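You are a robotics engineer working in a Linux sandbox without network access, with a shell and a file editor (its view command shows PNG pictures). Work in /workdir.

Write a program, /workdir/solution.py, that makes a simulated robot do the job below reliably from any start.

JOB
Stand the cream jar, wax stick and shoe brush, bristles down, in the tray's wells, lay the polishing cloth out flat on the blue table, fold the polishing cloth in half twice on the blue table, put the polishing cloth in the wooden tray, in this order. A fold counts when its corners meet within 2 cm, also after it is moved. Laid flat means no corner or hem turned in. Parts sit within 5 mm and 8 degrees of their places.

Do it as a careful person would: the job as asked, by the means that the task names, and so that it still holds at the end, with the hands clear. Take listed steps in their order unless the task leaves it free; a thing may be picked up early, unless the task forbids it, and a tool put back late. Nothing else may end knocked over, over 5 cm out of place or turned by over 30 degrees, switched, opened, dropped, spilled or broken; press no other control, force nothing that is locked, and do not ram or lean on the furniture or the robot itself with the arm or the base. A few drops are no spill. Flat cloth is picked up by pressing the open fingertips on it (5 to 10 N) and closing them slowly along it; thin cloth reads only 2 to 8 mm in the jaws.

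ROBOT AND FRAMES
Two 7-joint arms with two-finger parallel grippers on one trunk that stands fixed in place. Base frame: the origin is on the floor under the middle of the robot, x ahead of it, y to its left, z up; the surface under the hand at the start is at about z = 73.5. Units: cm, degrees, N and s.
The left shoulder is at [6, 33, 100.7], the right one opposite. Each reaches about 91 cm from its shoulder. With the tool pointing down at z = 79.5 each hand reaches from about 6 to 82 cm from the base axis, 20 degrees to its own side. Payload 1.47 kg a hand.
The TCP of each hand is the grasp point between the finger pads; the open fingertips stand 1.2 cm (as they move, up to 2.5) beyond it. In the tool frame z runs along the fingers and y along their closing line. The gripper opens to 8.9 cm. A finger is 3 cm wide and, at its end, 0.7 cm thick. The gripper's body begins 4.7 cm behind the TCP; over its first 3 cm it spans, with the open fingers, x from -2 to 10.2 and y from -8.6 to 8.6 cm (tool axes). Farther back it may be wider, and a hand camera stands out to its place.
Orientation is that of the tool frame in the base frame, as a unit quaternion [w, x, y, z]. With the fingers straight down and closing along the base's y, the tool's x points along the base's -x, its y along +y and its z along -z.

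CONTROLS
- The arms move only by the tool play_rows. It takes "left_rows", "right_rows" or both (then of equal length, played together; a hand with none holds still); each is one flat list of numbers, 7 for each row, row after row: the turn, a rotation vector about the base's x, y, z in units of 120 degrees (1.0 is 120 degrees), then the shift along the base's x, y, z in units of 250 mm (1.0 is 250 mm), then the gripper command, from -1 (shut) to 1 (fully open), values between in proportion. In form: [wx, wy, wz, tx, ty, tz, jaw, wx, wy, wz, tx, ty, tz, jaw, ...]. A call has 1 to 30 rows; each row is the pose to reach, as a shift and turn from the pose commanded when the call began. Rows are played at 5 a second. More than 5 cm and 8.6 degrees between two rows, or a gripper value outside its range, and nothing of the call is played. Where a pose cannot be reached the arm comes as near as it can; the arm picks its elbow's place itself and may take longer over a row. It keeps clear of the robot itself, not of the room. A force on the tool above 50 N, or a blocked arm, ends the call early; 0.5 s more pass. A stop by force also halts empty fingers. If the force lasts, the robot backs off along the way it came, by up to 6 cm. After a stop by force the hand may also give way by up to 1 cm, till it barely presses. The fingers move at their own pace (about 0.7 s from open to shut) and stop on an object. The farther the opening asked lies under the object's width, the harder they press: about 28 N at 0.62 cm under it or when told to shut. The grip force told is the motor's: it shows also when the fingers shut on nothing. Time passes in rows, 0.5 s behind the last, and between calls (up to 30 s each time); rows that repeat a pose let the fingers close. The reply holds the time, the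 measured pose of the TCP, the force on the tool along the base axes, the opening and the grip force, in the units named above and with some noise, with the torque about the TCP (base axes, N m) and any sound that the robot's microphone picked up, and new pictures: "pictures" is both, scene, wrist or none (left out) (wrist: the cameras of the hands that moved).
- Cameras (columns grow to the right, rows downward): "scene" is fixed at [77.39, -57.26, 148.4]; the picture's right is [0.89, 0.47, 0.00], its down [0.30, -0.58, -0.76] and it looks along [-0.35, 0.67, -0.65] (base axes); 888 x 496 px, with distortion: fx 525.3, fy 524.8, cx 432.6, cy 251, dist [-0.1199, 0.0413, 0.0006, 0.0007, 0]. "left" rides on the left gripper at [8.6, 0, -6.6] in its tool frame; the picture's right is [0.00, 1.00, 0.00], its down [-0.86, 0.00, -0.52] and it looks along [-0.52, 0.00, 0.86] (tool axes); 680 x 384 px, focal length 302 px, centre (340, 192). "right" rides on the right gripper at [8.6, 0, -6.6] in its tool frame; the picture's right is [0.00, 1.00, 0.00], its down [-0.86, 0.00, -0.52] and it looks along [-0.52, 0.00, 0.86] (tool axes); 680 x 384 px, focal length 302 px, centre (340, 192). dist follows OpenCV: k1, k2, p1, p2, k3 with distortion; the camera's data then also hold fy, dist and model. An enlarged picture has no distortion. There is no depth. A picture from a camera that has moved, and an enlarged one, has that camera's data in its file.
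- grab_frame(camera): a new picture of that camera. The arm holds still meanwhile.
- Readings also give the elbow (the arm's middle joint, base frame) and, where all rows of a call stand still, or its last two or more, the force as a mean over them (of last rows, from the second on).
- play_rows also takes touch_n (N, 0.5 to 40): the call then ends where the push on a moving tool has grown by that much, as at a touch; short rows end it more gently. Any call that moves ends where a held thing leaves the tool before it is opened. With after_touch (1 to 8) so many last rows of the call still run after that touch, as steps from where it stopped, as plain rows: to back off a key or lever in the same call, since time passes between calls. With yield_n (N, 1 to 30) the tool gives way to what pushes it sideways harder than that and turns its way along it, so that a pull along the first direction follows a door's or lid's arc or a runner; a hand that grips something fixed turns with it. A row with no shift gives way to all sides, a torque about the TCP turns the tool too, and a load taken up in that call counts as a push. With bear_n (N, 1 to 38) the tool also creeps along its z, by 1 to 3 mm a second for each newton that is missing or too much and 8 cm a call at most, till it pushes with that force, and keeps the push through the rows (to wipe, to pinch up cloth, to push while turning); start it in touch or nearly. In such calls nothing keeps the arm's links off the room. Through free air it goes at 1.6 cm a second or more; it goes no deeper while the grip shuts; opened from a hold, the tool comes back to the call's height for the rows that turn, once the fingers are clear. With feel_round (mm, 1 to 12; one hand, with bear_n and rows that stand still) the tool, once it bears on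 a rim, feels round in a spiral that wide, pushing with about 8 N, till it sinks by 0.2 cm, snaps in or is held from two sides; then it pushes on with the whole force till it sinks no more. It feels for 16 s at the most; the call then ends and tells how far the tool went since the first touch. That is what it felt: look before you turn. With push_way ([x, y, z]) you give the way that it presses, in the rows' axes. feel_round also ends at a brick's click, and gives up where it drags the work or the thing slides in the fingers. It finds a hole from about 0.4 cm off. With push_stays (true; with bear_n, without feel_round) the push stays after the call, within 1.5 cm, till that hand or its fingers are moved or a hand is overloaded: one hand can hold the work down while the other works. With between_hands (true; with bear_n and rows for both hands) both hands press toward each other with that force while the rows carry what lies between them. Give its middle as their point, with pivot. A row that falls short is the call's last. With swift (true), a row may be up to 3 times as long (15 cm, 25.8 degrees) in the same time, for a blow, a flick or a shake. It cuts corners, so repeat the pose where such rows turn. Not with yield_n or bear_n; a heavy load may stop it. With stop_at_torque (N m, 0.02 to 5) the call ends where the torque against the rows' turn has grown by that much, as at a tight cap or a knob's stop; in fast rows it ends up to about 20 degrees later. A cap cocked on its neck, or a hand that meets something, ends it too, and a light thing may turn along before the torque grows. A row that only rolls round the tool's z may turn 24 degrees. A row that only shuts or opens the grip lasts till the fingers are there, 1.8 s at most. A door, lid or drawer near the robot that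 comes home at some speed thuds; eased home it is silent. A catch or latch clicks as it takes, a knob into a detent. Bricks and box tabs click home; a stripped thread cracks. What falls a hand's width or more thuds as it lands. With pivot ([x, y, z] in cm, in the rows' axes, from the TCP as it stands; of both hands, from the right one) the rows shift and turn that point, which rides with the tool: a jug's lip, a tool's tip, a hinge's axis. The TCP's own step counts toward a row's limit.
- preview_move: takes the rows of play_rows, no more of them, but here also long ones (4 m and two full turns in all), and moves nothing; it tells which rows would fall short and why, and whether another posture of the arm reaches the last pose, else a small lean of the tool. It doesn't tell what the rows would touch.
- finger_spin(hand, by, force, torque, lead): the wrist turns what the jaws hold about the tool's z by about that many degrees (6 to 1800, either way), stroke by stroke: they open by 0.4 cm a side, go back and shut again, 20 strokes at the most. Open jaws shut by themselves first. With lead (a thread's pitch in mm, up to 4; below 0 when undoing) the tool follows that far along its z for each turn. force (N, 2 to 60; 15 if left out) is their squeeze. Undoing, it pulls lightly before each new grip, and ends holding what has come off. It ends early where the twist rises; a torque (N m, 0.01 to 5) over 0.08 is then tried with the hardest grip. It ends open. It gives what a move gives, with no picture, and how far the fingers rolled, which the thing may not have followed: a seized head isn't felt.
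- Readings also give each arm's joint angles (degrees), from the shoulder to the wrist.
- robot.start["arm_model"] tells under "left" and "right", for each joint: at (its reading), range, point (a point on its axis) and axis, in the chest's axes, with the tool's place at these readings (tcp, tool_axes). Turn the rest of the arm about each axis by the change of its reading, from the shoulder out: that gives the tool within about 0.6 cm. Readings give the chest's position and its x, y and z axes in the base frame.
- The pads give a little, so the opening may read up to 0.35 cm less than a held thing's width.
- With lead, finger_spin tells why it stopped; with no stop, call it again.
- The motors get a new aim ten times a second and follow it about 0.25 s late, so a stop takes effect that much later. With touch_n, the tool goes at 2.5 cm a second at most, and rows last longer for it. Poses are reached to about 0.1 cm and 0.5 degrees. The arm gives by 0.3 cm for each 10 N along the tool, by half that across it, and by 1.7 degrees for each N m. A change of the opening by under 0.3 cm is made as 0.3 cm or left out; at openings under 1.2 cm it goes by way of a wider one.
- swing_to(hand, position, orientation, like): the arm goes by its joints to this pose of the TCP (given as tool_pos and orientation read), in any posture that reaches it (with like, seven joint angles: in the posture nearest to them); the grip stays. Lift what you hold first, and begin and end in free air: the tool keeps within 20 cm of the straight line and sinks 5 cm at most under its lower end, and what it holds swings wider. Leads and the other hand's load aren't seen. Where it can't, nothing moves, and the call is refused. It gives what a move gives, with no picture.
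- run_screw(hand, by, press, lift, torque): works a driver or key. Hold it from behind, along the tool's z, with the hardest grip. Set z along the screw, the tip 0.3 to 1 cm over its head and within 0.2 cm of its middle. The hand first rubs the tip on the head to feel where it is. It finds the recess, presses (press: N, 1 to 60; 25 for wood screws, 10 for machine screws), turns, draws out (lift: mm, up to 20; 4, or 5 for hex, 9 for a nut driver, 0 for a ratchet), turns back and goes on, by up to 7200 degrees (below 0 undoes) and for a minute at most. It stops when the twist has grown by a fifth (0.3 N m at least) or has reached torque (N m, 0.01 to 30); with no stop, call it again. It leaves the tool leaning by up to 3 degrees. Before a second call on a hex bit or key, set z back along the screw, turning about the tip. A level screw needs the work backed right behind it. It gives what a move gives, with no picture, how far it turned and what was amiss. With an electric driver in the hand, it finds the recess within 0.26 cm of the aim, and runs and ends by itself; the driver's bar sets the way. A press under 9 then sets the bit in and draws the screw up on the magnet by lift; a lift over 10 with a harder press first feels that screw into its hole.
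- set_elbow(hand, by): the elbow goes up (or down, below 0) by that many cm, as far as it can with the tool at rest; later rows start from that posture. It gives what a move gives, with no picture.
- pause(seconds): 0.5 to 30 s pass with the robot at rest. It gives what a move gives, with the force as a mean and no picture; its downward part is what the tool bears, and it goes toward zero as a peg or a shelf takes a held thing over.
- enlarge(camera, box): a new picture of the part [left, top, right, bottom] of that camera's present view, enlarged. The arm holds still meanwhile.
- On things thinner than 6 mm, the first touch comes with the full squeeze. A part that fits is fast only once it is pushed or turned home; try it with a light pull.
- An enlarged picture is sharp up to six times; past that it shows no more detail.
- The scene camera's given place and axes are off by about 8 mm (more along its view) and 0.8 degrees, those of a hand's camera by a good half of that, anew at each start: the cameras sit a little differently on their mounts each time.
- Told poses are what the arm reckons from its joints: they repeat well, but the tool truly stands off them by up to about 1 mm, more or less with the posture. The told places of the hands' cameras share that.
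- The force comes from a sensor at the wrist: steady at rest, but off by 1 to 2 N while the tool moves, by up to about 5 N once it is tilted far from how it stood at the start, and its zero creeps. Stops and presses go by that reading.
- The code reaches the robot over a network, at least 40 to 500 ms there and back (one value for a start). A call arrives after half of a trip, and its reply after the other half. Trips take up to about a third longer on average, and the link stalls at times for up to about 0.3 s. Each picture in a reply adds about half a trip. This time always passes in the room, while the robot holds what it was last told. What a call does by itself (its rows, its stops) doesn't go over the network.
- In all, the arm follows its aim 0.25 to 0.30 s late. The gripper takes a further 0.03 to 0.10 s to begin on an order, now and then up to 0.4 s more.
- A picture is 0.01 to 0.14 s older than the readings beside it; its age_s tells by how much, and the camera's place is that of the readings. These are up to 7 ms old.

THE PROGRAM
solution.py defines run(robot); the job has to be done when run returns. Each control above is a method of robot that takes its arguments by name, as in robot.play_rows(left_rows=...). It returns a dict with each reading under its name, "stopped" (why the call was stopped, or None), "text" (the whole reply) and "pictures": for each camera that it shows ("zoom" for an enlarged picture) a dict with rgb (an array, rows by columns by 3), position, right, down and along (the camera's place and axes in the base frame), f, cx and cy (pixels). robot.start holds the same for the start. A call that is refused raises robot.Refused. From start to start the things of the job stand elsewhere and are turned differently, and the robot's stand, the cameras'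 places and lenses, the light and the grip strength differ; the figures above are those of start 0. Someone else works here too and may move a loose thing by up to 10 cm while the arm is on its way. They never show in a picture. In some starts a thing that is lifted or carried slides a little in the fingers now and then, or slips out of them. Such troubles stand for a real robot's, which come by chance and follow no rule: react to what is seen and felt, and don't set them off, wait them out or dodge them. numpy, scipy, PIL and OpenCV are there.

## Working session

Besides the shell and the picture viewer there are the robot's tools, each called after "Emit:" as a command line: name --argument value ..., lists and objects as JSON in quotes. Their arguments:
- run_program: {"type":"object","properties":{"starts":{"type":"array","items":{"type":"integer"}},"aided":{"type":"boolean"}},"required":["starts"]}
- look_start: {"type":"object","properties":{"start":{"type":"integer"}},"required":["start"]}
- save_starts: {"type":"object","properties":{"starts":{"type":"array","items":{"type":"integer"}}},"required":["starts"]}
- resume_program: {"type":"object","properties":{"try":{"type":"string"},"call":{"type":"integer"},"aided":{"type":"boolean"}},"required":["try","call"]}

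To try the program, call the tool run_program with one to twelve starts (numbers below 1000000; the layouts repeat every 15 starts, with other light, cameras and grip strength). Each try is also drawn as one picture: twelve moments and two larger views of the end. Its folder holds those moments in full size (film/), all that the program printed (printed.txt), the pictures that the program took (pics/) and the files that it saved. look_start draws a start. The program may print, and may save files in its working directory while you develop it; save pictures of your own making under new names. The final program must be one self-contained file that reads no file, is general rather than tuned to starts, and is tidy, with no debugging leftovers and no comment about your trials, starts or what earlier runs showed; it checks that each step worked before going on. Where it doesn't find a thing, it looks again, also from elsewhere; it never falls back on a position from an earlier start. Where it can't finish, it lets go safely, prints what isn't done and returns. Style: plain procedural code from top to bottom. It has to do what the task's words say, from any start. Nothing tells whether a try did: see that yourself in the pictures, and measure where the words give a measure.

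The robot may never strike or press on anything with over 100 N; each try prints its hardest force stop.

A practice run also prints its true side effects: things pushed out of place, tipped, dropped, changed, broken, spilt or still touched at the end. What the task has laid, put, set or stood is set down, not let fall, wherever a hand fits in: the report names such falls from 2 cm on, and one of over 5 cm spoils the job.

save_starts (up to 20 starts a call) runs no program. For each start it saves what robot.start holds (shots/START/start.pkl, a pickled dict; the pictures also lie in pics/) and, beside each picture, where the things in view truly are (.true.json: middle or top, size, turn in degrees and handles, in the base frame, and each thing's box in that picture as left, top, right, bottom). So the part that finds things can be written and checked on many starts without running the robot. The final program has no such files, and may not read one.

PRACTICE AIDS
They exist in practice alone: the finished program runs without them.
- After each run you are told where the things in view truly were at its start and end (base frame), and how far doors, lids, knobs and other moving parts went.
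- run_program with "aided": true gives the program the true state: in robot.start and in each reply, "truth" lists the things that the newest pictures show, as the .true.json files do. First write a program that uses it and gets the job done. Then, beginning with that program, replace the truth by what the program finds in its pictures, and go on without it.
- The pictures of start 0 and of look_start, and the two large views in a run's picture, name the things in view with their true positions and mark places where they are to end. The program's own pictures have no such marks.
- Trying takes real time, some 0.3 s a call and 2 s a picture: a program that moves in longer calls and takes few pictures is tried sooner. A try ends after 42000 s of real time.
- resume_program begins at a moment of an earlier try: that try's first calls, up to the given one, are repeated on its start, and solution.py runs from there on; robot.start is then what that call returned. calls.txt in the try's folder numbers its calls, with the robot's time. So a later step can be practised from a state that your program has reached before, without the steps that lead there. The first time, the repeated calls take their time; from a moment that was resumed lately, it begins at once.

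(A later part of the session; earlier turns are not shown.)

```bash
cd /workdir && cat src/d_cloth.py src/e_spread.py
```

```text
# ---------------------------------------------------------------- seeing the cloth

def tray_mask(picture):
    corners = rectangle((0, 0), np.array(TRAY_SIZE) + 1.0)
    return hull_mask(picture, np.vstack([on_tray(corners, 0.0), on_tray(corners, 6.5)]))


def cloth_outline(pictures, height=0.2):
    """The outline of the cloth on the table, anticlockwise, with a point every 0.2 cm; or None."""
    grid = map_points(S["table"][0] - 4, S["table"][1] + 4, 0.1, height)
    inside, seen = True, False
    for picture in pictures:
        pixels = project(picture, grid)
        shown = sample(picture["clear"], pixels) > 0.99
        plain = over_table(grid, -1.5) & (sample(tray_mask(picture), pixels) < 0.01)
        yellow = sample(colours(picture)["cloth"], pixels) + over_bay(grid, -0.8) * sample(picture["glaring"], pixels)
        cloth = np.where(plain, sample(picture["not blue"], pixels), yellow)
        inside = inside & (~shown | (cloth > 0.5))
        seen = seen | shown
    mask = cv2.morphologyEx((inside & seen).astype(np.uint8), cv2.MORPH_OPEN, np.ones((3, 3), np.uint8))
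    mask = cv2.morphologyEx(mask, cv2.MORPH_CLOSE, cv2.getStructuringElement(cv2.MORPH_ELLIPSE, (13, 13)))
    contours = cv2.findContours(mask, cv2.RETR_EXTERNAL, cv2.CHAIN_APPROX_NONE)[0]
    contour = max(contours, key=cv2.contourArea, default=None)
    if contour is None or cv2.contourArea(contour) < 3000:
        return None
    points = ndimage.gaussian_filter1d(grid[contour[:, 0, 1], contour[:, 0, 0], :2], 1.5, axis=0, mode="wrap")
    points = points if area(points) > 0 else points[::-1]
    run = np.append(0, np.cumsum(length(np.roll(points, -1, 0) - points)))
    return np.stack([np.interp(np.arange(0, run[-1], 0.2), run[:-1], own, period=run[-1]) for own in points.T], 1)


def cross(a, b):
    return a[..., 0] * b[..., 1] - a[..., 1] * b[..., 0]


def area(polygon):
    return cross(polygon, np.roll(polygon, -1, 0)).sum() / 2


def straight_run(points):
    """How far these outline points go on nearly straight, in cm."""
    for count in range(10, min(len(points), 170), 3):
        aside = cross(points[3:count] - points[3], unit(points[count] - points[3]))
        if np.abs(aside).max() > 0.15 + 0.008 * count:
            break
    return 0.2 * count


def outline_corners(line):
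    """The outline's jutting points, each with its tip, the ways of its two legs and how like a corner it is."""
    before, after = unit(np.roll(line, 10, 0) - line), unit(np.roll(line, -10, 0) - line)
    bend = 180 - np.degrees(np.arctan2(cross(after, before), (after * before).sum(1))) % 360
    corners = []
    for index in np.flatnonzero((bend == ndimage.maximum_filter1d(bend, 17, mode="wrap")) & (bend > 30)):
        ahead = np.roll(line, -index, 0)
        sides = ahead, np.roll(ahead[::-1], 1, 0)
        legs = [unit(side[12:18].mean(0) - side[3:9].mean(0)) for side in sides]
        angle = np.degrees(np.arctan2(cross(*legs), legs[0] @ legs[1])) % 360
        starts = [side[3:9].mean(0) for side in sides]
        tip = starts[0] + legs[0] * cross(starts[1] - starts[0], legs[1]) / max(cross(*legs), 0.2)
        runs = [straight_run(side) for side in sides]
        likeness = (np.exp(-((angle - 88) / 22) ** 2) * np.exp(-(length(tip - line[index]) / 0.7) ** 2)
                    * np.prod(np.clip(np.array(runs) / 8, 0, 1) ** 0.5))
        corners.append({"index": index, "tip": tip if length(tip - line[index]) < 1 else line[index], "legs": legs,
                        "angle": angle, "runs": runs, "likeness": likeness})
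    return corners


def box_of(line):
    """The corners of the least rectangle round an outline, anticlockwise."""
    corners = cv2.boxPoints(cv2.minAreaRect(line.astype(np.float32))).astype(float)
    return corners if area(corners) > 0 else corners[::-1]


def square_of(line):
    """The four points where the sides of a squarish outline would meet."""
    tips = []
    for corner in box_of(line):
        ahead = np.roll(line, -np.argmin(length(line - corner)), 0)
        (a, u), (b, v) = [(side[12:27].mean(0), unit(side[35:50].mean(0) - side[12:27].mean(0)))
                          for side in (ahead, ahead[::-1])]
        tips.append(a + u * cross(b - a, v) / max(cross(u, v), 0.2))
    return np.array(tips)


def is_flat(line, slack):
    """Whether this is the outline of the whole cloth with nothing turned in, give or take the slack."""
    if area(line) < (CLOTH_SIZE - 1.1 - slack / 2) ** 2:
        return False
    tips = square_of(line)
    sides, apart = length(tips - np.roll(tips, 1, 0)), cdist(outline(tips, 0.2)[0], line)
    note('flat?', slack, area(line), sides, apart.min(0).max(), apart.min(1).max(), cdist(tips, line).min(1))  #DBG
    return sides.min() > CLOTH_SIZE - 1.8 - slack and max(apart.min(0).max(), apart.min(1).max()) < 0.85 + slack


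def stuck_corner(line):
    """The place where the cloth, otherwise flat, has the very tip of a corner tucked in; or None."""
    gaps = cdist(square_of(line), line) if is_flat(line, 1.0) else np.zeros((1, 1))
    worst = gaps[gaps.min(1).argmax()]
    return line[worst.argmin()] if worst.min() > 0.75 else None


# ---------------------------------------------------------------- handling the cloth

EMPTY, ONE_LAYER, TWO_LAYERS, WEDGED = 0.1, 0.17, 0.37, 0.9


def look_at_cloth(middle=None):
    """Pictures from both hands, looking down on the free part of the table."""
    middle = np.array([57.0, lane()] if middle is None else middle)
    views = {hand: reaching(hand, *view_pose(middle + [-5.0, SIDE[hand] * 13.0], 40.0)) for hand in HANDS}
    move({hand: [raised(hand, 12.0), views[hand]] for hand in HANDS}, step=4.8,
         widths=dict.fromkeys(HANDS, FULL_OPEN), settle=2)
    for hand in HANDS:
        unwind(hand)
    pictures = [take_picture(hand) for hand in HANDS]
    note('LOOK', cloth_truth()); S['pictures'] = pictures  #DBG
    return pictures


def see_cloth(middle=None):
    """The cloth's outline on the table or in the tray, or None."""
    pictures = look_at_cloth(middle)
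    line = cloth_outline(pictures)
    if line is None or over_tray(line, 2.0).any():
        pictures = look_at_cloth(S["tray"][:2] + [5.0, -3.0]) if line is None or over_bay(line.mean(0), 4.0) else pictures
        refresh_tray(pictures)
        line = cloth_outline(pictures, 1.0 if line is None or over_bay(line.mean(0)) else 0.2)
    return line
def cloth_truth():  #DBG
    t = tr('polishing cloth')  #DBG
    return (t['own_corners'], t['lies_open'], t['top_z']) if t else None  #DBG
def snap(tag):  #DBG
    S['truth'] = S['robot'].grab_frame(camera='scene').get('truth', []); note('snap', tag, cloth_truth(), *[(tcp(h), opening(h)) for h in HANDS])  #DBG
def dump(tag, **k):  #DBG
    pickle.dump({'S': {k: v for k, v in S.items() if k not in ('robot', 'now', 'pictures')}, **{a: [{x: y for x, y in p.items() if x in ('hand', 'width', 'rgb', 'f', 'centre', 'told_place', 'told_axes')} for p in b] if a == 'pictures' else b for a, b in k.items()}}, open('d%03d_%s.pkl' % (S['calls'], tag), 'wb'))  #DBG


def has_moved(line, picture):
    """Whether this picture shows bare table where the cloth's rim should be."""
    rim = line + unit(np.roll(line, -5, 0) - np.roll(line, 5, 0))[:, ::-1] * [-0.8, 0.8]
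    pixels = project(picture, np.c_[rim, np.full(len(rim), S["z"] + 0.2)])
    bare = sample(colours(picture)["blue"], pixels).sum() / max(sample(picture["clear"], pixels).sum(), 30)
    note('bare', bare)  #DBG
    return bare > 0.2


def pinch_pose(spot, heading, pitch=0.0, width=PINCH_WIDTH):
    """The pose at which the fingertips rest on the table at this spot."""
    lean = pitch * way(heading)
    axes = tool_axes(heading, lean)
    return pose(at_height(spot, 0.0) - tip_length(width) * axes[:, 2] + 1.2 * np.sign(pitch) * axes[:, 0], heading, lean)


def pinch_options(line, corner):
    """For each hand the poses that pinch the cloth near an outline's corner, each with its cost."""
    cell, options = 0.1, {hand: [] for hand in HANDS}
    mask = cv2.fillPoly(np.zeros((200, 200), np.uint8), [np.int32(np.round((line - corner["tip"]) / cell)) + 100], 1)
    depth = cell * ndimage.distance_transform_edt(mask)
    offsets = np.mgrid[-6.4:6.5:0.2, -6.4:6.5:0.2].reshape(2, -1).T
    offsets = offsets[over_table(corner["tip"] + offsets, -2.5)]
    for heading in angle_of(corner["legs"][0]) + np.arange(0, 360, 15):
        tips = rectangle((0, 0), (1.8, PINCH_WIDTH + 1.2)) @ about(UP, heading)[:2, :2].T
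        fitting = offsets[sample(depth, (offsets[:, None] + tips) / cell + 100).min(1) >= 0.6]
        for hand in HANDS if len(fitting) else ():
            offset, own = fitting[np.argmin(length(fitting))], nearest_turn(heading, outward(hand, corner["tip"]))
            for pitch in sorted(range(-25, 26, 5), key=abs):
                hand_pose = pinch_pose(corner["tip"] + offset, own, pitch)
                cost = strain(hand, hand_pose) + abs(pitch) / 8 + length(offset) / 2
                if cost < np.inf and clearance(hand_points(hand_pose), None) > 0.4:
                    options[hand].append((cost, hand_pose))
                    break
    return options


def rub(pushes, widths):
    """Open or shut the fingertips slowly, pressed down so far; a hand that slides keeps one of them at rest."""
    rows = {}
    for hand, push in pushes.items():
        start, slide, (_, y, z) = opening(hand), S["pinched"][hand][1], axes_now(hand).T
        rows[hand] = [[0, 0, 0, *(slide * (w - start) / 2 * y - (tip_length(w) - tip_length(start)) * z - push * UP) / 25,
                       jaw_command(w)] for w in [widths[0], *widths, widths[-1], widths[-1]]]
    S["width"].update(dict.fromkeys(pushes, widths[-1]))
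    play(rows)


def hover_over(hand, grasp):
    return reaching(hand, *shifted(grasp, 7.0 * UP), spare=0.3)


def hover(grasps, line, width):
    """Bring the open hands over these grasps; tells whether the cloth is still where it was seen."""
    travel({hand: hover_over(hand, own) for hand, own in grasps.items()}, dict.fromkeys(grasps, width), height=10.0)
    return not has_moved(line, take_picture(next(iter(grasps))))


def come_down(grasps):
    """Lower the hands to these grasps, each till its fingertips touch."""
    move({hand: [shifted(own, 1.4 * UP)] for hand, own in grasps.items()}, step=0.5, settle=0, touch_n=6.0)
    for hand, own in grasps.items():
        go(hand, shifted(own, -0.5 * UP), step=0.25, settle=0, touch_n=3.0)
    note('touched', *[(tcp(h) - grasps[h][0], force(h)[2]) for h in grasps])  #DBG


def pinch(grasps, push, slides):
    """Press the open fingertips on the cloth, close them and lift a little."""
    S["width"].update(dict.fromkeys(grasps, PINCH_WIDTH))
    come_down(grasps)
    S["pinched"].update({hand: (PINCH_WIDTH, slide) for hand, slide in zip(grasps, slides)})
    rub(dict.fromkeys(grasps, push), np.linspace(PINCH_WIDTH, 0.0, 8))
    note('closed', *[(opening(h), S['now'][h + '_grip_force'], force(h)[2]) for h in grasps])  #DBG
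    move({hand: [shifted(pose_now(hand), 1.5 * UP)] for hand in grasps}, step=0.75, settle=2)
    note('lifted', *[(h, opening(h), S['now'][h + '_grip_force']) for h in grasps])  #DBG


def pinch_rim(grasps, line):
    """Pinch the cloth near its rim, with the inner fingers at rest; gives the hands that then hold it."""
    holding = []
    for attempt in range(3):
        inward = {hand: unit(line.mean(0) - own[0][:2]) for hand, own in grasps.items() if hand not in holding}
        pinch({hand: shifted(grasps[hand], 0.5 * attempt * np.append(own, 0.0)) for hand, own in inward.items()},
              0.42, [np.clip(1.5 * own @ way(grasps[hand][1] + 90), -1, 1) for hand, own in inward.items()])
        holding = [hand for hand in grasps if opening(hand) >= ONE_LAYER]
        if len(holding) == len(grasps):
            break
        release([hand for hand in grasps if hand not in holding])
    return holding


def release(hands):
    """Set the pinched cloth down and rub the pinched ridge flat with the opening fingertips."""
    for hand in hands:
        touch_down(hand, tcp(hand)[2] - S["z"] - tip_length(0.0) + 0.2, push=2.5, step=0.25)
    rub(dict.fromkeys(hands, 0.12), [0.0, *np.linspace(1.0, min(S["pinched"][hands[0]][0] + 1.0, FULL_OPEN), 8)])
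    move({hand: [raised(hand, 8.0)] for hand in hands}, step=2.0, settle=0)


def tip_pose(hand, xy, height, heading, lean=(0.0, 0.0)):
    """The pose with the shut fingertips at this place, leaning outward if need be."""
    tip = at_height(xy, height)
    _, _, lean = reaching(hand, tip - tip_length(0.0) * tool_axes(heading, lean)[:, 2], heading, lean, spare=0.8)
    return pose(tip - tip_length(0.0) * tool_axes(heading, lean)[:, 2], heading, lean)


# ---------------------------------------------------------------- laying the cloth out
# A lay is a list of stations: how far the fingertips are beyond the table's near edge, how far each hand is
# to its own side of where it would be in the lane, and how high.

LAY_BY_ONE = [(12.0, -6.0, 39.0), (4.0, -11.0, 39.0), (6.0, -10.0, 34.0), (23.0, 2.0, 14.0), (37.0, 12.0, 1.5)]
LAY_OVER_EDGE = [(10.0, 0.0, 33.0), (-5.0, 0.0, 33.0), (-5.0, 0.0, 15.0), (6.0, 0.0, 9.0), (24.0, 0.0, 4.0),
                 (32.0, 0.0, 1.2)]
LAY_TOWARD = [(38.0, 0.0, 33.0), (42.0, 0.0, 31.0), (42.0, 0.0, 27.5), (27.0, 0.0, 18.5), (11.0, 0.0, 3.3),
              (5.5, 0.0, 1.2)]
HALF_OPEN = 470.0


def along_lane(stations, gap, headings):
    """The hands' paths through these stations, side by side at this gap."""
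    return {hand: [tip_pose(hand, (S["table"][0][0] + x, lane() + SIDE[hand] * (gap / 2 + aside)), height, heading)
                   for x, aside, height in stations] for hand, heading in headings.items()}


def side_by_side(grasps):
    """The gap between these grasps, and their headings once the hands have turned to stand side by side."""
    if len(grasps) == 1:
        return 0.0, {hand: float(np.clip(own[1], -60, 60)) for hand, own in grasps.items()}
    between = (grasps["left"][0] - grasps["right"][0])[:2]
    return length(between), {hand: own[1] + nearest_turn(90.0 - angle_of(between), 0.0) for hand, own in grasps.items()}


def lifted_off(grasps):
    by = [min(0.0, 60.0 - np.mean([own[0][0] for own in grasps.values()])) / 2, 0.0, 14.0]
    return {hand: reaching(hand, *shifted(own, by)) for hand, own in grasps.items()}


def hang_and_lay(hands, stations):
    """Lift the pinched cloth till it hangs free, draw it taut and lay it out through these stations."""
    grasps = {hand: pose_now(hand) for hand in hands}
    gap, headings = side_by_side(grasps)
    stopped = (move({hand: [own] for hand, own in lifted_off(grasps).items()}, step=3.0, settle=0)
               or move(along_lane(stations[:1], gap, headings), step=3.0))
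    if len(hands) == 2 and not stopped:
        move(along_lane(stations[:1], 34.0, headings), step=0.25, settle=0, touch_n=2.0)
        gap = side_by_side({hand: pose_now(hand) for hand in hands})[0] - 0.5
        note('taut', gap, opening('left'), opening('right'))  #DBG
    if stopped or move(along_lane(stations, gap, headings), step=2.5):
        put_cloth_down(hands)
    else:
        release(hands)


def put_cloth_down(hands):
    """After a carry has failed, lay the cloth down with a hand that still holds it."""
    holding = [hand for hand in hands if opening(hand) > EMPTY]
    note('put down', hands, holding)  #DBG
    if len(hands) == 2 and holding:
        set_jaws({OTHER[holding[0]]: PINCH_WIDTH})
        park(OTHER[holding[0]])
        hang_and_lay(holding[:1], LAY_BY_ONE)
    elif holding:
        release(holding)


def pinch_places(line):
    """The outline's most promising corners, and the ends of the straight edges that run from the best of them."""
    places = sorted(outline_corners(line), key=lambda corner: -corner["likeness"] + corner["angle"] / 500)[:7]
    for corner, k in product(places[:3], (0, 1)):
        index = (corner["index"] + (1 - 2 * k) * int(corner["runs"][k] / 0.2 - 10)) % len(line)
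        if corner["runs"][k] > 15 and min(length(line[index] - place["tip"]) for place in places) > 3:
            places.append({"tip": line[index], "legs": [corner["legs"][k]] * 2, "runs": [0.0, 0.0],
                           "angle": 180.0, "likeness": 0.0})
    for place in places:
        place["trust"] = 0.3 if any(length(place["tip"] - spot) < 8 for spot in S["doubtful"]) else 1.0
        place["odds"] = place["trust"] * place["likeness"]
        place["worth"] = 5 * place["odds"] + place["trust"] * np.clip((150 - place["angle"]) / 40, 0, 1.5)
        place["options"] = pinch_options(line, place)
    return places


def runs_to(corner, place):
    """Whether the outline runs straight from this corner to this place."""
    between = place["tip"] - corner["tip"]
    return any(leg @ unit(between) > 0.93 and run > 0.8 * length(between) - 1
               for leg, run in zip(corner["legs"], corner["runs"]))


def pinch_choices(line, crosswise, flip):
    """Ways to pinch and lay the cloth, or only those that flip it over, by how much they promise to open it.

    A pair of places that lies along the lane, so that the cloth gets turned, is worth so much more.
    """
    places = pinch_places(line)
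    choices = [(place["worth"] - cost - 7, {hand: own}, LAY_BY_ONE) for place, hand in product(places, HANDS)
               for cost, own in sorted(place["options"][hand], key=lambda option: option[0])[:1]]
    for a, b in product(places, places):
        between = a["tip"] - b["tip"]
        span, turn = length(between), nearest_turn(90.0 - angle_of(between), 0.0)
        beyond = cross(line.mean(0) - b["tip"], between) > 0
        if span < 13 or abs(turn) > 110 or max(a["trust"], b["trust"]) < 1 or flip and not beyond:
            continue
        side = 27.3 < span < 31.5 and max(a["angle"], b["angle"]) < 135 and (runs_to(a, b) or runs_to(b, a))
        stations = LAY_TOWARD if beyond and not flip and (side or area(line) > HALF_OPEN) else LAY_OVER_EDGE
        worth = (a["worth"] + b["worth"] + 6 * (a["odds"] * runs_to(a, b) + b["odds"] * runs_to(b, a)) * min(1.0, span / 27)
                 + 7 * side + (0.5 + 3 * side) * (not beyond) - max(0.0, span - 31) - abs(turn) / 90
                 + crosswise * abs(between[0]) / span)
        options = [sorted(((cost + (0.3 + 4 * side) * abs(way(own[1] + turn)[1]) + max(0.0, abs(own[1] + turn) - 100) / 5, own)
                           for cost, own in place["options"][hand]), key=lambda option: option[0])[:8]
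                   for hand, place in zip(HANDS, (a, b))]
        pairs = sorted(((worth - left_cost - right_cost, {"left": left, "right": right}, stations)
                        for (left_cost, left), (right_cost, right) in product(*options)), key=lambda pair: -pair[0])
        apart = (pair for pair in pairs if cdist(*map(hand_points, pair[1].values())).min() > 2.5)
        choices += islice(apart, 2)
    note('choices', *[(round(float(c[0]), 1), [(o[0][:2].round(), round(o[1])) for o in c[1].values()], c[2][0][0]) for c in sorted(choices, key=lambda choice: -choice[0])[:1]])  #DBG
    return [choice[1:] for choice in sorted(choices, key=lambda choice: -choice[0])]


def can_lay(grasps, stations):
    """Whether the arms can reach these grasps and lay the cloth from them, with the idle one out of the way."""
    lifted, laying = lifted_off(grasps), along_lane(stations, *side_by_side(grasps))
    paths = {hand: [*approach(hand, hover_over(hand, own), 10.0), own, lifted[hand], *laying[hand]]
             for hand, own in grasps.items()}
    park(*[hand for hand in HANDS if hand not in grasps])
    return reachable({hand: [kept_clear(own, PINCH_WIDTH) for own in poses] for hand, poses in paths.items()})


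def lay_anew(line, crosswise, flip=False):
    """Pinch the cloth where it promises most and lay it out; tells whether it was turned meanwhile."""
    choice = next((own for own in pinch_choices(line, crosswise, flip)[:15] if can_lay(*own)), None)
    if choice is None:
        return False
    grasps, stations = choice
    dump('spread', pictures=S['pictures'], line=line, grasps=grasps, truth=cloth_truth())  #DBG
    if not hover(grasps, line, PINCH_WIDTH):
        return False
    holding = pinch_rim(grasps, line)
    note('LAY', stations[0], holding)  #DBG
    if len(holding) == 1:
        park(OTHER[holding[0]])
    if holding:
        hang_and_lay(holding, stations if len(holding) == 2 else LAY_BY_ONE)
    S["doubtful"] = [tcp(hand)[:2] for hand in holding or grasps]
    return len(holding) < 2 or abs(unit(grasps["left"][0] - grasps["right"][0])[0]) > 0.7


def wipe_corner(line, corner):
    """Hold the cloth down with one open hand and stroke this corner outward with the other."""
    out, width = unit(corner - line.mean(0)), 2.0
    for hand, turn in product(sorted(HANDS, key=lambda own: -SIDE[own] * out[1]), (0.0, 180.0)):
        heading = nearest_turn(angle_of(out) + 90.0, SIDE[hand] * 60.0, 180.0) - SIDE[hand] * turn
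        presses = {hand: pinch_pose(corner - 4.0 * out, heading, width=width),
                   OTHER[hand]: pinch_pose(corner - 19.0 * out, -SIDE[hand] * 60.0, width=width)}
        stroke = shifted(presses[hand], np.append(9.0 * out, 0.0))
        if clearance(hand_points(stroke), None) > 0.3 and reachable(
                {own: [*approach(own, hover_over(own, press), 10.0), press, stroke if own == hand else press]
                 for own, press in presses.items()}):
            break
    else:
        return
    if hover(presses, line, width):
        come_down(presses)
        set_jaws({OTHER[hand]: width}, wait=8, bear_n=24.0, push_stays=True)
        start = shifted(pose_now(hand), -0.4 * UP)
        go(hand, start, shifted(start, np.append(9.0 * out, 0.0)), step=0.3, touch_n=20.0)
        note('wiped', force(hand), force(OTHER[hand])); snap('w')  #DBG
        move({own: [raised(own, 8.0)] for own in HANDS}, step=1.0, widths=dict.fromkeys(HANDS, PINCH_WIDTH))
        S["doubtful"] = [corner]


def spread_cloth():
    """Hang and lay the cloth till it lies flat; gives its outline, or None."""
    S["doubtful"], unturned, nearly, wipes, wiped = [], 0, 0, 0, False
    for attempt in range(30):
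        line = see_cloth(None if attempt else (66.0, lane()))
        if line is None:
            continue
        stuck = stuck_corner(line) if wipes < 3 else None
        if stuck is not None and wiped:
            S["doubtful"], wiped = [stuck], False
            lay_anew(line, 0.0, flip=True)
        elif stuck is not None:
            dump('wipe', pictures=S['pictures'], line=line, truth=cloth_truth())  #DBG
            wipe_corner(line, stuck)
            wipes, wiped = wipes + 1, True
        elif is_flat(line, 0.15 * max(0, nearly + wipes - 2)):
            dump('flat', pictures=S['pictures'], line=line, truth=cloth_truth())  #DBG
            return line
        else:
            nearly += is_flat(line, 1.0)
            turned = lay_anew(line, 3.0 * unturned)
            unturned = 0 if turned or area(line) < HALF_OPEN else unturned + 1
    return None
```

```bash
cd /workdir && cat x_head.py xl7.py; tail -30 x1.py; cat st.py lg.sh; ls runs | tail -40
```

```text
def resume(robot, run):
    begin(robot)
    S.update(pickle.load(open('/workdir/runs/%s/state.pkl' % run, 'rb')))
    S['now'] = robot.pause(seconds=0.5); S['calls'] = 0; S['pinched'] = {}; S['doubtful'] = []
    S['width'] = {h: (opening(h) if opening(h) > 1 else 0.0) for h in HANDS}
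def edgeshot(hand, tag):
    r = S['robot'].enlarge(camera=hand, box=[240, 170, 440, 300])
    im = (255 * (r['pictures']['zoom']['rgb'][:, 140:540, ::-1] / 255.) ** 0.6).astype(np.uint8)
    cv2.imwrite('cu_%03d_%s.png' % (S['calls'], tag), im)
def inhand(tag):
    S['truth'] = S['robot'].grab_frame(camera='right').get('truth', []); c = np.array(cloth_truth()[0])
    note('INHAND', tag, *['%.2f/%dN/z%d' % (opening(h), S['now'][h + '_grip_force'], force(h)[2]) for h in HANDS], *[((c[i] - [34, 0, 73.5])[[0, 2]].round(1), round(float(2.45 - (c[i] - tcp(h)) @ axes_now(h)[:, 2]), 1)) for i in range(4) for h in HANDS if length(c[i] - tcp(h)) < 6])
def counter():
    import os
    for k in range(1000):
        try: os.close(os.open('/workdir/tmp/cnt_%d' % k, os.O_CREAT | os.O_EXCL)); return k
        except FileExistsError: pass
def trial(ends, b, stages, shots=False):
    """stages: (tilt, width, dx, dz)"""
    tips = {hand: at_height((x + b, y), 0.0) for hand, (x, y) in ends.items()}
    stages = [tuple(s) + (0.0, 0.0)[len(s) - 2:] for s in stages]
    grasps = {hand: edge_pose(hand, tips[hand], *stages[0][:2]) for hand in HANDS}
    move({hand: [shifted(own, 4.0 * UP)] for hand, own in grasps.items()}, step=2.0, settle=0, widths=dict.fromkeys(HANDS, stages[0][1]))
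    come_down(grasps); inhand('down')
    tips = {hand: at_height(tips[hand], tcp(hand)[2] - grasps[hand][0][2]) for hand in HANDS}
    for k, (a, e) in enumerate(zip(stages, stages[1:])):
        steps = np.vstack([np.linspace(a, e, max(int(abs(a[1] - e[1]) / 0.35) + 1, int(abs(a[0] - e[0]) / 8.2) + 2))[1:], e])
        S["width"].update(dict.fromkeys(HANDS, e[1]))
        play({h: rows_to(h, [edge_pose(h, tips[h] + [s[2], 0, s[3]], *s[:2]) for s in steps], steps[:, 1]) for h in HANDS})
        inhand(str(e[:2]))
        if shots: edgeshot('right', str(k))
    move({hand: [shifted(pose_now(hand), [0.3, 0, 2.5])] for hand in HANDS}, step=0.8, settle=1); inhand('lift')
def inhand(tag):
    S['truth'] = S['robot'].grab_frame(camera='right').get('truth', []); c = np.array(cloth_truth()[0])
    note('INHAND', tag, *['%.2f/%dN/z%d' % (opening(h), S['now'][h + '_grip_force'], force(h)[2]) for h in HANDS], *[((c[i] - [34, 0, 73.5])[[0, 2]].round(1), round(float(2.45 - (c[i] - tcp(h)) @ axes_now(h)[:, 2]), 1)) for i in range(4) for h in HANDS if length(c[i] - tcp(h)) < 6])
def counter():
    import os
    for k in range(1000):
        try: os.close(os.open('/workdir/tmp/cnt_%d' % k, os.O_CREAT | os.O_EXCL)); return k
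        except FileExistsError: pass
def trial(ends, b, stages, shots=False):
    """stages: (tilt, width, dx, dz)"""
    tips = {hand: at_height((x + b, y), 0.0) for hand, (x, y) in ends.items()}
    stages = [tuple(s) + (0.0, 0.0)[len(s) - 2:] for s in stages]
    grasps = {hand: edge_pose(hand, tips[hand], *stages[0][:2]) for hand in HANDS}
    move({hand: [shifted(own, 4.0 * UP)] for hand, own in grasps.items()}, step=2.0, settle=0, widths=dict.fromkeys(HANDS, stages[0][1]))
    come_down(grasps); inhand('down')
    tips = {hand: at_height(tips[hand], tcp(hand)[2] - grasps[hand][0][2]) for hand in HANDS}
    for k, (a, e) in enumerate(zip(stages, stages[1:])):
        steps = np.vstack([np.linspace(a, e, max(int(abs(a[1] - e[1]) / 0.35) + 1, int(abs(a[0] - e[0]) / 8.2) + 2))[1:], e])
        S["width"].update(dict.fromkeys(HANDS, e[1]))
        play({h: rows_to(h, [edge_pose(h, tips[h] + [s[2], 0, s[3]], *s[:2]) for s in steps], steps[:, 1]) for h in HANDS})
        inhand(str(e[:2]))
        if shots: edgeshot('right', str(k))
    move({hand: [shifted(pose_now(hand), [0.3, 0, 2.5])] for hand in HANDS}, step=0.8, settle=1); inhand('lift')
V = [(3.3, [(19, 4.5), (19, 2.5), (3, 2.15), (3, 1.6), (3, 1.6, 0, 0.4), (3, 1.2, -0.5, 0.4), (3, 0.7, -1.1, 0.4), (3, 0, -1.6, 0.4)]),
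     (2.9, [(19, 4.5), (19, 2.2), (3, 1.8), (3, 1.3), (3, 1.3, 0, 0.3), (3, 0.7, -0.6, 0.3), (3, 0, -1.2, 0.3)])]
def run(robot):
    resume(robot, '062_start18'); S['edge'] = 34.0; k = counter(); note('VAR', V[k]); S['zoomed'] = None
    global zooms; zooms = lambda l: None
    line, ends = bring_to_edge(see_cloth(), 1)
    trial(ends, *V[k], shots=True)
import sys,re,glob
for run in sorted(glob.glob('runs/%s_start*'%sys.argv[1]),key=lambda r:int(r.split('start')[1])):
    out=[];stage=0
    for l in open(run+'/log.txt'):
        l=re.sub(r'array|np.float64|[()]','',l); b=l.split('] ',1)[1].strip() if '] ' in l else ''
        if b.startswith('LAY'): out.append('L%s%d'%({'12.0':'o','10.0':'e','38.0':'t'}.get(b.split()[1].strip(','),'?'),b.count("'")//2))
        elif b.startswith('wiped'): out.append('W')
        elif b.startswith('put down'): out.append('PUT')
        elif b.startswith('slid'): out.append('s')
        elif b.startswith('lifted') and "'" not in b: out.append('g'+'/'.join(re.findall(r'(\d\.\d+), \[',b)))
        elif b.startswith('folded?'):
            w=b.split(); d=eval(b.split('DIST')[1][2:]); s=sorted(d)
            t='F%s:%s'%(w[1],'/'.join(map(str,s[:2])) if s[2]>12 else s[-1])
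            t=t[3:]
            if not [o for o in out if o[0].isdigit()] or [o for o in out if o[0].isdigit()][-1]!=t: out.append(t)
        elif b.startswith('!!'): out.append('!')
    print(run.split('start')[1],' '.join(o for o in out if o!='!'))
#!/bin/bash
sed 's/array//g; s/np.float64//g; s/[()]//g; s/  */ /g; s/\[ /[/g; s/ ,/,/g' runs/$1/log.txt | cut -c1-${2:-260}
058_start0
059_start0
060_start0
061_start0
062_start15
062_start16
062_start17
062_start18
062_start19
062_start20
062_start21
062_start22
062_start23
062_start24
062_start25
062_start29
063_start18
064_start18
065_start18
066_start18
067_start18
068_start18
069_start0
069_start11
069_start2
069_start4
069_start5
069_start6
069_start7
069_start9
070_start0
070_start11
070_start7
071_start18
072_start18
073_start18
074_start18
075_start18
076_start18
077_start18
```

```bash
cd /workdir && python3 st.py 062; cat src/c_items.py
```

```text
15 Lo1 Le2 Lt2 0.4/2.6 s 0.7/2.5 s 0.4/2.5 g0.29/0.29 2.4 s s 0.9 g0.38/0.38 0.7
16 Lo1 Le2 Lt2 0.3/0.5 s 0.5/0.7 g0.25/0.29 1.4 s 1.5 s 1.4 g0.4/0.4 1.5
17 Lo1 Lt2 Le2 Lt2 0.4/0.5 s 0.4/0.6 g0.28/0.25 1.1 s 1.3 g0.45/0.39 0.9
18 Le2 Le2 Lt2 Le2 Lt2 0.7/0.7 s 0.5/0.6 g1.15/0.29 0.7/2.8 g0.35/0.96 0.8/2.1 g0.38/1.15 0.8/1.7 s 0.7/1.2 g0.06/1.15 0.7/1.7 g0.35/0.93 0.8/1.6
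19 Le2 Le2 Le2 Le2 Lt2 Le2 W Lt2 0.4/1.1 s 0.5/1.0 g0.32/0.27 1.8 s 2.0 g0.41/0.41 1.6
20 Le2 Lt2 0.8/0.8 s 0.8/1.1 g0.29/0.24 1.1 s 1.3 g0.43/0.36 2.9 s 2.3 g0.36/0.36 2.5 g0.24/0.41 1.7 s 1.8 g0.43/0.41 1.5
21 Le2 Lt2 0.1/0.3 s g0.2/0.28 1.2 s g0.32/0.41 g0.48/0.41
22 Le2 Le2 PUT PUT Le1 Le2 Lt2 0.3/0.5 s g0.24/0.2 18.7 s 18.6 g0.4/0.4 18.5
23 Lo1 Le2 Le2 Le2 Le2 Lt2 0.6/0.6 s 0.6/0.7 g0.24/0.27 0.9 s 1.0 s 0.8 g0.41/0.48 0.7
24 Le2 Le2 Lt2 W Le2 0.3/1.0 s 0.5/1.0 g0.28/0.28 2.4 s 2.7 g0.44/0.44 2.2
25 Lo1 Le2 Lt2 0.5/1.0 s 0.6/0.9 g0.19/0.29 1.0 s 1.4 g0.38/0.93 1.6 g0.38/0.96 1.4 s 1.7 g0.38/0.35 s g0.38/0.32 1.6
29 Lo1 Le2 Le2 Le2 PUT Le2 Lt2 PUT Le2 Lt2 Le2 Le2 1.0/6.1 s 0.8/7.5 g0.32/0.16 0.8/7.6 g0.32/0.16 0.9/8.0 s 0.9/7.9 g0.28/0.2 15.6 s 15.5 s g0.4/0.4 16.0


# ---------------------------------------------------------------- getting to know the place

def look_down(attempt=0):
    """Pictures of the whole table from above, one from each hand; each attempt looks from elsewhere."""
    x, y, height = [(62.0, 0.0, 42.0), (54.0, 6.0, 42.0), (65.0, 10.0, 34.0), (47.0, -5.0, 42.0)][attempt % 4]
    move({hand: [raised(hand, 18.0), reaching(hand, *view_pose((x, y + SIDE[hand] * 20.0), height))] for hand in HANDS},
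         step=4.8, widths=dict.fromkeys(HANDS, FULL_OPEN), settle=2)
    for hand in HANDS:
        S["posture"].setdefault(hand, list(S["now"][hand + "_joint angles"]))
        unwind(hand)
    return [take_picture(hand) for hand in HANDS]


def free_spot(pictures, near, radius):
    """The spot closest to this one with so much bare blue table all round it, or with the most that there is."""
    grid = map_points(*S["table"], 0.5, 0.0)
    blue = np.any([sample(colours(picture)["blue"], project(picture, grid)) > 0.5 for picture in pictures], 0)
    room = 0.5 * ndimage.distance_transform_edt(np.pad(ndimage.median_filter(blue, 3), 1))[1:-1, 1:-1]
    spots = grid[room >= min(radius, room.max())][:, :2]
    return spots[np.argmin(length(spots - near))]


def lane():
    """The y of the middle of the free table beside the tray."""
    (_, right), (_, left) = S["table"]
    sides = on_tray(rectangle((0, 0), TRAY_SIZE))[:, 1]
    return (right + sides.min()) / 2 if sides.min() - right > left - sides.max() else (left + sides.max()) / 2


def feel_table(spot):
    """Measure the table's height by touching it."""
    travel({"right": pose(at_height(spot, 6.0), 0.0)})
    if touch_down("right", 8.0):
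        S["now"] = S["robot"].pause(seconds=0.5)
        S["z"] = tcp("right")[2] - tip_length(FULL_OPEN) - 0.03 * max(force("right")[2], 0.0)
    note('table z', S["z"], force("right"))  #DBG


def survey():
    """Find the table and the tray, and see how the cameras sit on the hands."""
    move({hand: [raised(hand, 30.0), pose(at_height((46.0, SIDE[hand] * 25.0), 33.0), 0.0)] for hand in HANDS},
         step=4.8, settle=0)
    pictures = look_down()
    S["cast"] = {picture["hand"]: measure_cast(picture) for picture in pictures}
    S["table"] = measure_table(pictures)
    if S["table"] is None:
        return False
    feel_table(free_spot(pictures, (45.0, -20.0), 7.0))
    travel({"right": pose(at_height((S["table"][0][0] + 0.5, -12.0), 14.0), -90.0)})
    over_edge = take_picture("right")
    S["tray"] = search_tray(pictures)
    for hand, views in (("left", [((2, -2), 18.5, -90, 10), ((1, -2), 11.0, 0, 15)]),
                        ("right", [((2, -10), 20.0, 90, 31), ((-2, -7), 11.5, 40, 20)])):
        park(OTHER[hand])
        for offset, height, heading, pitch in views:
            travel({hand: reaching(hand, at_height(S["tray"][:2] + offset, height), heading, pitch * way(heading))})
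            pictures.append(take_picture(hand))
    S["tray"], quality = fit_tray(pictures, S["tray"], calibrate=True, reaches=(12, 8, 5, 3, 2, 2))
    S["table"] = measure_table(pictures[:2])
    S["edge"] = edge_near(over_edge, S["table"][0][0], np.arange(-20.0, 5.0, 0.5))
    note('survey', S["tray"], quality, S["mount"], S["table"].ravel(), S["cast"])  #DBG
    return quality > 0.3


def refresh_tray(pictures):
    """Check that the tray is where it was, else find it anew; tells whether it is seen."""
    tray, quality = fit_tray(pictures, S["tray"])
    note('tray', tray, quality)  #DBG
    if quality < 0.6:
        anew = fit_tray(pictures, search_tray(pictures), reaches=(10, 6, 4, 2.5, 2))
        tray, quality = max((tray, quality), anew, key=lambda fit: fit[1])
        note('tray anew', tray, quality)  #DBG
    if quality >= 0.45:
        S["tray"] = tray
    return quality >= 0.45


# ---------------------------------------------------------------- room among the things

def gap_to(name, frame, points):
    """The distance of each point from a thing; below zero inside it."""
    thing = THINGS[name]
    local = np.abs((points - middle_of(name, frame)) @ frame[1])
    if name == "shoe brush":
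        beyond = local - np.array([thing["span"], thing["width"], thing["height"]]) / 2
    else:
        beyond = np.c_[length(local[:, :2]) - thing["width"] / 2, local[:, 2] - thing["height"] / 2]
    return length(np.maximum(beyond, 0)) + np.minimum(beyond.max(1), 0)


def clearance(points, name):
    """The least room that these points have from the tray, the other things and the surroundings."""
    gaps = [gap_to(other, frame, points) for other, frame in S["frames"].items() if other != name]
    floor = points[:, 2] - S["z"] - TRAY_HEIGHT * (over_tray(points, 0.4) & ~over_bay(points, -0.5))
    return min(np.min(gap) for gap in [*gaps, floor + 0.6, -np.max(intrusions(points), 0)])


def in_cloth(points, pictures):
    """Which points lie before the cloth in all pictures that show them, and so may lie in it."""
    inside, seen = points[:, 2] < S["z"] + 9.0, False
    for picture in pictures:
        pixels = project(picture, points)
        shown = sample(picture["clear"], pixels) > 0.5
        inside = inside & (~shown | (sample(colours(picture)["cloth"], pixels) > 0.3))
        seen = seen | shown
    return inside & seen


# ---------------------------------------------------------------- standing the things in the wells
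# A hold is a thing's frame in the axes of the tool that grips it.

def well_frame(name):
    return on_tray(WELLS[name], TRAY_FLOOR), about(UP, S["tray"][2] + 90.0)


def hold_of(frame, hand_pose):
    axes = tool_axes(*hand_pose[1:])
    return (frame[0] - hand_pose[0]) @ axes, axes.T @ frame[1]


def frame_of(hold, hand_pose):
    return in_base(hold[0], hand_pose), tool_axes(*hand_pose[1:]) @ hold[1]


def pose_for(hand, hold, frame, turn=0.0):
    """The hand's pose that brings what it holds to this frame, turned about the vertical."""
    axes = about(UP, turn) @ frame[1] @ hold[1].T
    return pose(frame[0] - axes @ hold[0], *heading_and_lean(axes, outward(hand, frame[0])))


def squared(name, hold):
    """The hold once the closing fingers have turned and centred the thing between them."""
    axes = hold[1]
    up = unit(axes[:, 2] * [1, 0, 1])
    long = np.cross([0, 1, 0], up)
    long = long * np.sign(long @ axes[:, 0]) if name == "shoe brush" else long
    axes = np.c_[long, np.cross(up, long), up]
    grip = placed(UP * THINGS[name]["grip"], hold) * [1, 0, 1]
    return grip - up * THINGS[name]["grip"], axes


def is_tipped(frame):
    return tilt_of(frame) > 15


def girth(name, frame):
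    """The thing's size between the fingers; a tipped one is gripped along the axis that it has tipped about."""
    return THINGS[name]["span" if is_tipped(frame) else "width"]


def grasp_pose(name, frame, heading, pitch, roll):
    """The pose at which the fingertips grip the thing, a standing one high enough to stay above the tray's rim."""
    if is_tipped(frame) or name == "shoe brush":
        heading = nearest_turn(angle_of(frame[1][:, 0]) + 90.0 * is_tipped(frame), heading, 180.0)
    lean = pitch * way(heading) + roll * way(heading + 90)
    axes, grip, lowest = tool_axes(heading, lean), placed(UP * THINGS[name]["grip"], frame), frame[0][2] + 2.25
    if is_tipped(frame):
        grip = middle_of(name, frame)
        lowest = max(S["z"] + ground(grip) + 0.2, grip[2] - 1.3)
    depth = (grip[2] - lowest - 1.5 * abs(axes[2, 0])) / -axes[2, 2]
    return pose(grip + (depth - tip_length(girth(name, frame))) * axes[:, 2], heading, lean)


def strain(hand, hand_pose):
    """A cost for poses near the end of the arm's reach or of the wrist's roll."""
    spare = min(spare_reach(hand, hand_pose), spare_reach(hand, shifted(hand_pose, 5 * UP)))
    if spare < 0.4:
        return np.inf
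    return max(0.0, 2.5 - spare) + max(0.0, abs(hand_pose[1] - outward(hand, hand_pose[0])) - 100) / 25


def best_turn(hand, name, hold, goal):
    """The turn of the thing at its goal that suits the hand best, with its cost."""
    options, width = [], min(THINGS[name]["span" if abs(hold[1][1, 0]) > 0.7 else "width"] + 1.4, FULL_OPEN)
    for turn in range(0, 360, 180 if name == "shoe brush" and over_tray(goal[0]) else 30):
        hand_pose = pose_for(hand, hold, goal, turn)
        room = clearance(hand_points(hand_pose, width), name)
        options.append((strain(hand, hand_pose) + (np.inf if room < 0.3 else 6 * max(0.0, 0.8 - room))
                        + 0.5 * abs(way(hand_pose[1] - S["tray"][2])[0]), turn))
    return min(options)


def table_pose(hand, name, hold):
    """The cost and the pose of setting the thing down on the free spot: upright if it can be, else on its side."""
    options = []
    for tilt in (0.0, 90.0, -90.0):
        goal = tipped(name, at_height(S["spot"], THINGS[name]["width" if tilt else "height"] / 2), 0.0, tilt)
        cost, turn = best_turn(hand, name, hold, goal)
        options.append((cost + abs(tilt) / 4, pose_for(hand, hold, goal, turn)))
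    return min(options, key=lambda option: option[0])


def plan_grasp(name, frame, pictures):
    """The best hand, grasp and opening for the thing, and whether it can go straight to its well so; or None."""
    best, lying, along = (np.inf, None), is_tipped(frame), angle_of(frame[1][:, 0])
    headings = along + np.arange(90 * lying, 360, 180 if lying or name == "shoe brush" else 15)
    leans = product(range(-35, 56, 5), [0]) if lying else product(range(-30, 31, 10), range(-20, 21, 4))
    for hand, (pitch, roll), heading in product(HANDS, sorted(leans, key=length), headings):
        heading = nearest_turn(heading, outward(hand, frame[0]))
        hand_pose = grasp_pose(name, frame, heading, pitch, roll)
        cost, hold = strain(hand, hand_pose) + (pitch / 18) ** 2 + abs(roll) / 2, hold_of(frame, hand_pose)
        if cost >= best[0]:
            continue
        direct = np.inf if lying or abs(roll) > 4 else best_turn(hand, name, squared(name, hold), well_frame(name))[0]
        detour = np.inf if direct < 8 else 8 + table_pose(hand, name, hold)[0]
        for extra in (2.4, 1.4):
            width = min(girth(name, frame) + extra, FULL_OPEN)
            fingers, body = (np.vstack([in_base(points, shifted(hand_pose, lift * UP)) for lift in lifts])
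                             for points, lifts in ((finger_points(width), (0, 2)), (body_points(width), (0,))))
            room = min(clearance(fingers, name), clearance(body, name) - 0.3)
            total = (cost + min(direct, detour) + 2.4 - extra + (np.inf if room < 0.2 else 4 * max(0.0, 0.8 - room))
                     + 0.5 * max(np.max(intrusions(body + 8 * UP)), 0.0)
                     + 30 * in_cloth(fingers, pictures).mean() + 10 * in_cloth(body, pictures).mean())
            if total < best[0]:
                best = (total, (hand, (heading, pitch, roll), width, direct <= detour))
    note('plan', name, best)  #DBG
    return best[1]


def look_closely(hand, name, frame):
    """The thing's frame as the hand's camera now sees it, or None; also the picture."""
    picture = take_picture(hand)
    seen, _ = fit_resting(name, [picture], frame)
    quality = agreement(name, picture, seen, colourless=0.65)
    note('close', name, middle_of(name, seen), angle_of(seen[1][:, 0]), quality, tr(name, 'centre'), tr(name, 'yaw'))  #DBG
    if quality < 0.6:
        seen = search_thing(name, [picture], least=0.6) or (seen if quality > 0.36 else None)
    if seen is None:
        S["misses"].append(frame[0])
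    elif name == "cream jar" and tilt_of(seen) > 75:
        seen = ended_as_seen(name, picture, seen)
    return seen, picture


def close_in(name, frame, pictures):
    """Bring a hand close over the thing, following it if it has moved.

    Gives the hand, the thing's frame, the grasp and whether that suits the well; or None.
    """
    for _ in range(3):
        plan, planned = plan_grasp(name, frame, pictures), frame
        if plan is None:
            S["misses"].append(frame[0])
            return None
        hand, grasp, width, direct = plan
        park(OTHER[hand])
        for above in (4.0, -1.0):
            over = shifted(grasp_pose(name, frame, *grasp), (THINGS[name]["height"] + above + 2 * is_tipped(frame)) * UP)
            if above > 0:
                travel({hand: reaching(hand, *over, spare=0.3)}, {hand: width})
            else:
                go(hand, over, step=2.0, settle=2)
            frame, picture = look_closely(hand, name, frame)
            if frame is None:
                return None
            if length(frame[0] - planned[0]) > 1.5:
                pictures = [*pictures, picture]
                break
        else:
            return hand, frame, grasp, direct
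    return None


def grip_thing(hand, name, frame, grasp):
    """Lower the hand and shut it on the thing; gives the hold, or None."""
    target = grasp_pose(name, frame, *grasp)
    go(hand, shifted(target, (tcp(hand)[2] - target[0][2] - 0.5) * UP), target, step=0.5, touch_n=6.0)
    if tcp(hand)[2] > target[0][2] + 0.5:
        return None
    set_jaws({hand: girth(name, frame) - 1.0}, rows=5, wait=3)
    note('gripped', opening(hand), S["now"][hand + "_grip_force"], force(hand))  #DBG
    if not holds(hand):
        return None
    if is_tipped(frame) or abs(grasp[2]) > 4:
        return hold_of(frame, pose_now(hand))
    gripped = frame_of(squared(name, hold_of(frame, pose_now(hand))), pose_now(hand))
    seen, quality = fit_thing(name, [take_picture(hand)], gripped, np.append(way(target[1]), 0.0), slack=0.4)
    note('hold', seen[0] - gripped[0], quality, middle_of(name, seen), tr(name, 'centre'), tr(name, 'tilt'))  #DBG
    return hold_of(seen if quality > 0.45 else gripped, pose_now(hand))


def holds(hand):
    """Whether the jaws, told to shut to a centimetre under the thing's width, stand at that width."""
    return 0.5 < opening(hand) - S["width"][hand] < 1.35


def carry(hand, name, hold, target, pictures):
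    """Lift the thing just over what is in its way and bring the hand to the target; tells whether it came along."""
    body = placed(np.vstack(THINGS[name]["parts"]), hold)
    ends = [pose_now(hand), target]
    lows = [in_base(body, end)[:, 2].min() - S["z"] for end in ends]
    for height in np.arange(TRAY_HEIGHT + 1.2, 11.0):
        over = [reaching(hand, *shifted(end, max(0.0, height - low) * UP), spare=0.3) for end, low in zip(ends, lows)]
        swept = np.vstack([in_base(body, [a + (b - a) * share for a, b in zip(*over)]) for share in np.linspace(0, 1, 20)])
        if clearance(swept, name) > 1.0 and not in_cloth(swept[::3] - UP, pictures).any():
            break
    note('carry at', height)  #DBG
    return not (go(hand, over[0], step=1.5, settle=0) or not holds(hand)
                or go(hand, over[1], target, step=2.5, settle=2) or not holds(hand))


def lower_into(hand, target, depth):
    """Lower the thing from this depth over the target, feeling round for the well; tells whether it is in."""
    for offset in [np.zeros(2), *circle((0, 0), 0.25, 6)]:
        aim = shifted(target, np.append(offset, 0.0))
        go(hand, shifted(aim, depth * UP), step=1.0)
        go(hand, shifted(aim, -0.3 * UP), step=0.25, touch_n=3.0)
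        note('lower', offset, tcp(hand)[2] - target[0][2], force(hand), S["now"][hand + "_torque"], opening(hand))  #DBG
        if tcp(hand)[2] - target[0][2] < 1.0:
            return True
        go(hand, shifted(pose_now(hand), 0.5 * UP), step=1.0, settle=0)
    return False


def put_in_well(hand, name, hold, pictures):
    """Carry the held thing to its well, see where that now is and lower it in; tells whether it went in."""
    rim = TRAY_HEIGHT - TRAY_FLOOR
    for _ in range(3):
        _, turn = best_turn(hand, name, hold, well_frame(name))
        target = pose_for(hand, hold, well_frame(name), turn)
        if not carry(hand, name, hold, shifted(target, (rim + 1.5) * UP), pictures):
            return False
        picture = take_picture(hand)
        picture["clear"] &= ~hull_mask(picture, placed(np.vstack(THINGS[name]["parts"]), frame_of(hold, pose_now(hand))), 10)
        refresh_tray([picture])
        aim = pose_for(hand, hold, well_frame(name), turn)
        if length(aim[0] - target[0]) < 1.5:
            return lower_into(hand, aim, rim + 0.5)
    return False


def put_on_table(hand, name, hold, pictures):
    """Set the held thing down where it can be taken with a better grasp."""
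    if carry(hand, name, hold, shifted(table_pose(hand, name, hold)[1], 2.0 * UP), pictures):
        touch_down(hand, 2.6)


def let_go(hand):
    set_jaws({hand: min(max(opening(hand), S["width"][hand] + 1.0) + 1.4, FULL_OPEN)}, rows=3)
    go(hand, raised(hand, 13.0), step=1.5)


def stands_in_well(name, picture, felt):
    """Whether the picture shows the thing in its well; it has to be plainer if the thing was not felt to go in."""
    frame, quality = fit_resting(name, [picture], well_frame(name), [0.4], hidden=TRAY_HEIGHT - TRAY_FLOOR)
    note('in well', name, frame[0] - well_frame(name)[0], quality, tr(name, 'centre'), tr(name, 'tilt'))  #DBG
    return quality > (0.3 if felt or name == "wax stick" else 0.57) and length(frame[0] - well_frame(name)[0]) < 0.5


def stand_in_well(name):
    """Find the thing, carry it to its well and check that it stands there."""
    for attempt in range(10):
        pictures = look_down(attempt)
        refresh_tray(pictures)
        frames = {other: well_frame(other) if other in S["stood"] else search_thing(other, pictures) for other in THINGS}
        S["frames"] = {other: frame for other, frame in frames.items() if frame is not None}
        S["spot"] = free_spot(pictures, (52.0, lane() + 10.0), 7.0)
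        near = frames[name] and close_in(name, frames[name], pictures)
        if not near:
            continue
        hand, frame, grasp, direct = near
        S["touched"].add(name)
        hold = grip_thing(hand, name, frame, grasp)
        felt = hold and direct and put_in_well(hand, name, hold, pictures) and holds(hand)
        if hold and holds(hand) and not felt:
            put_on_table(hand, name, hold, pictures)
        over_well = length((tcp(hand) - well_frame(name)[0])[:2]) < 3.0
        let_go(hand)
        if over_well and stands_in_well(name, take_picture(hand), felt):
            return True
    return False
```

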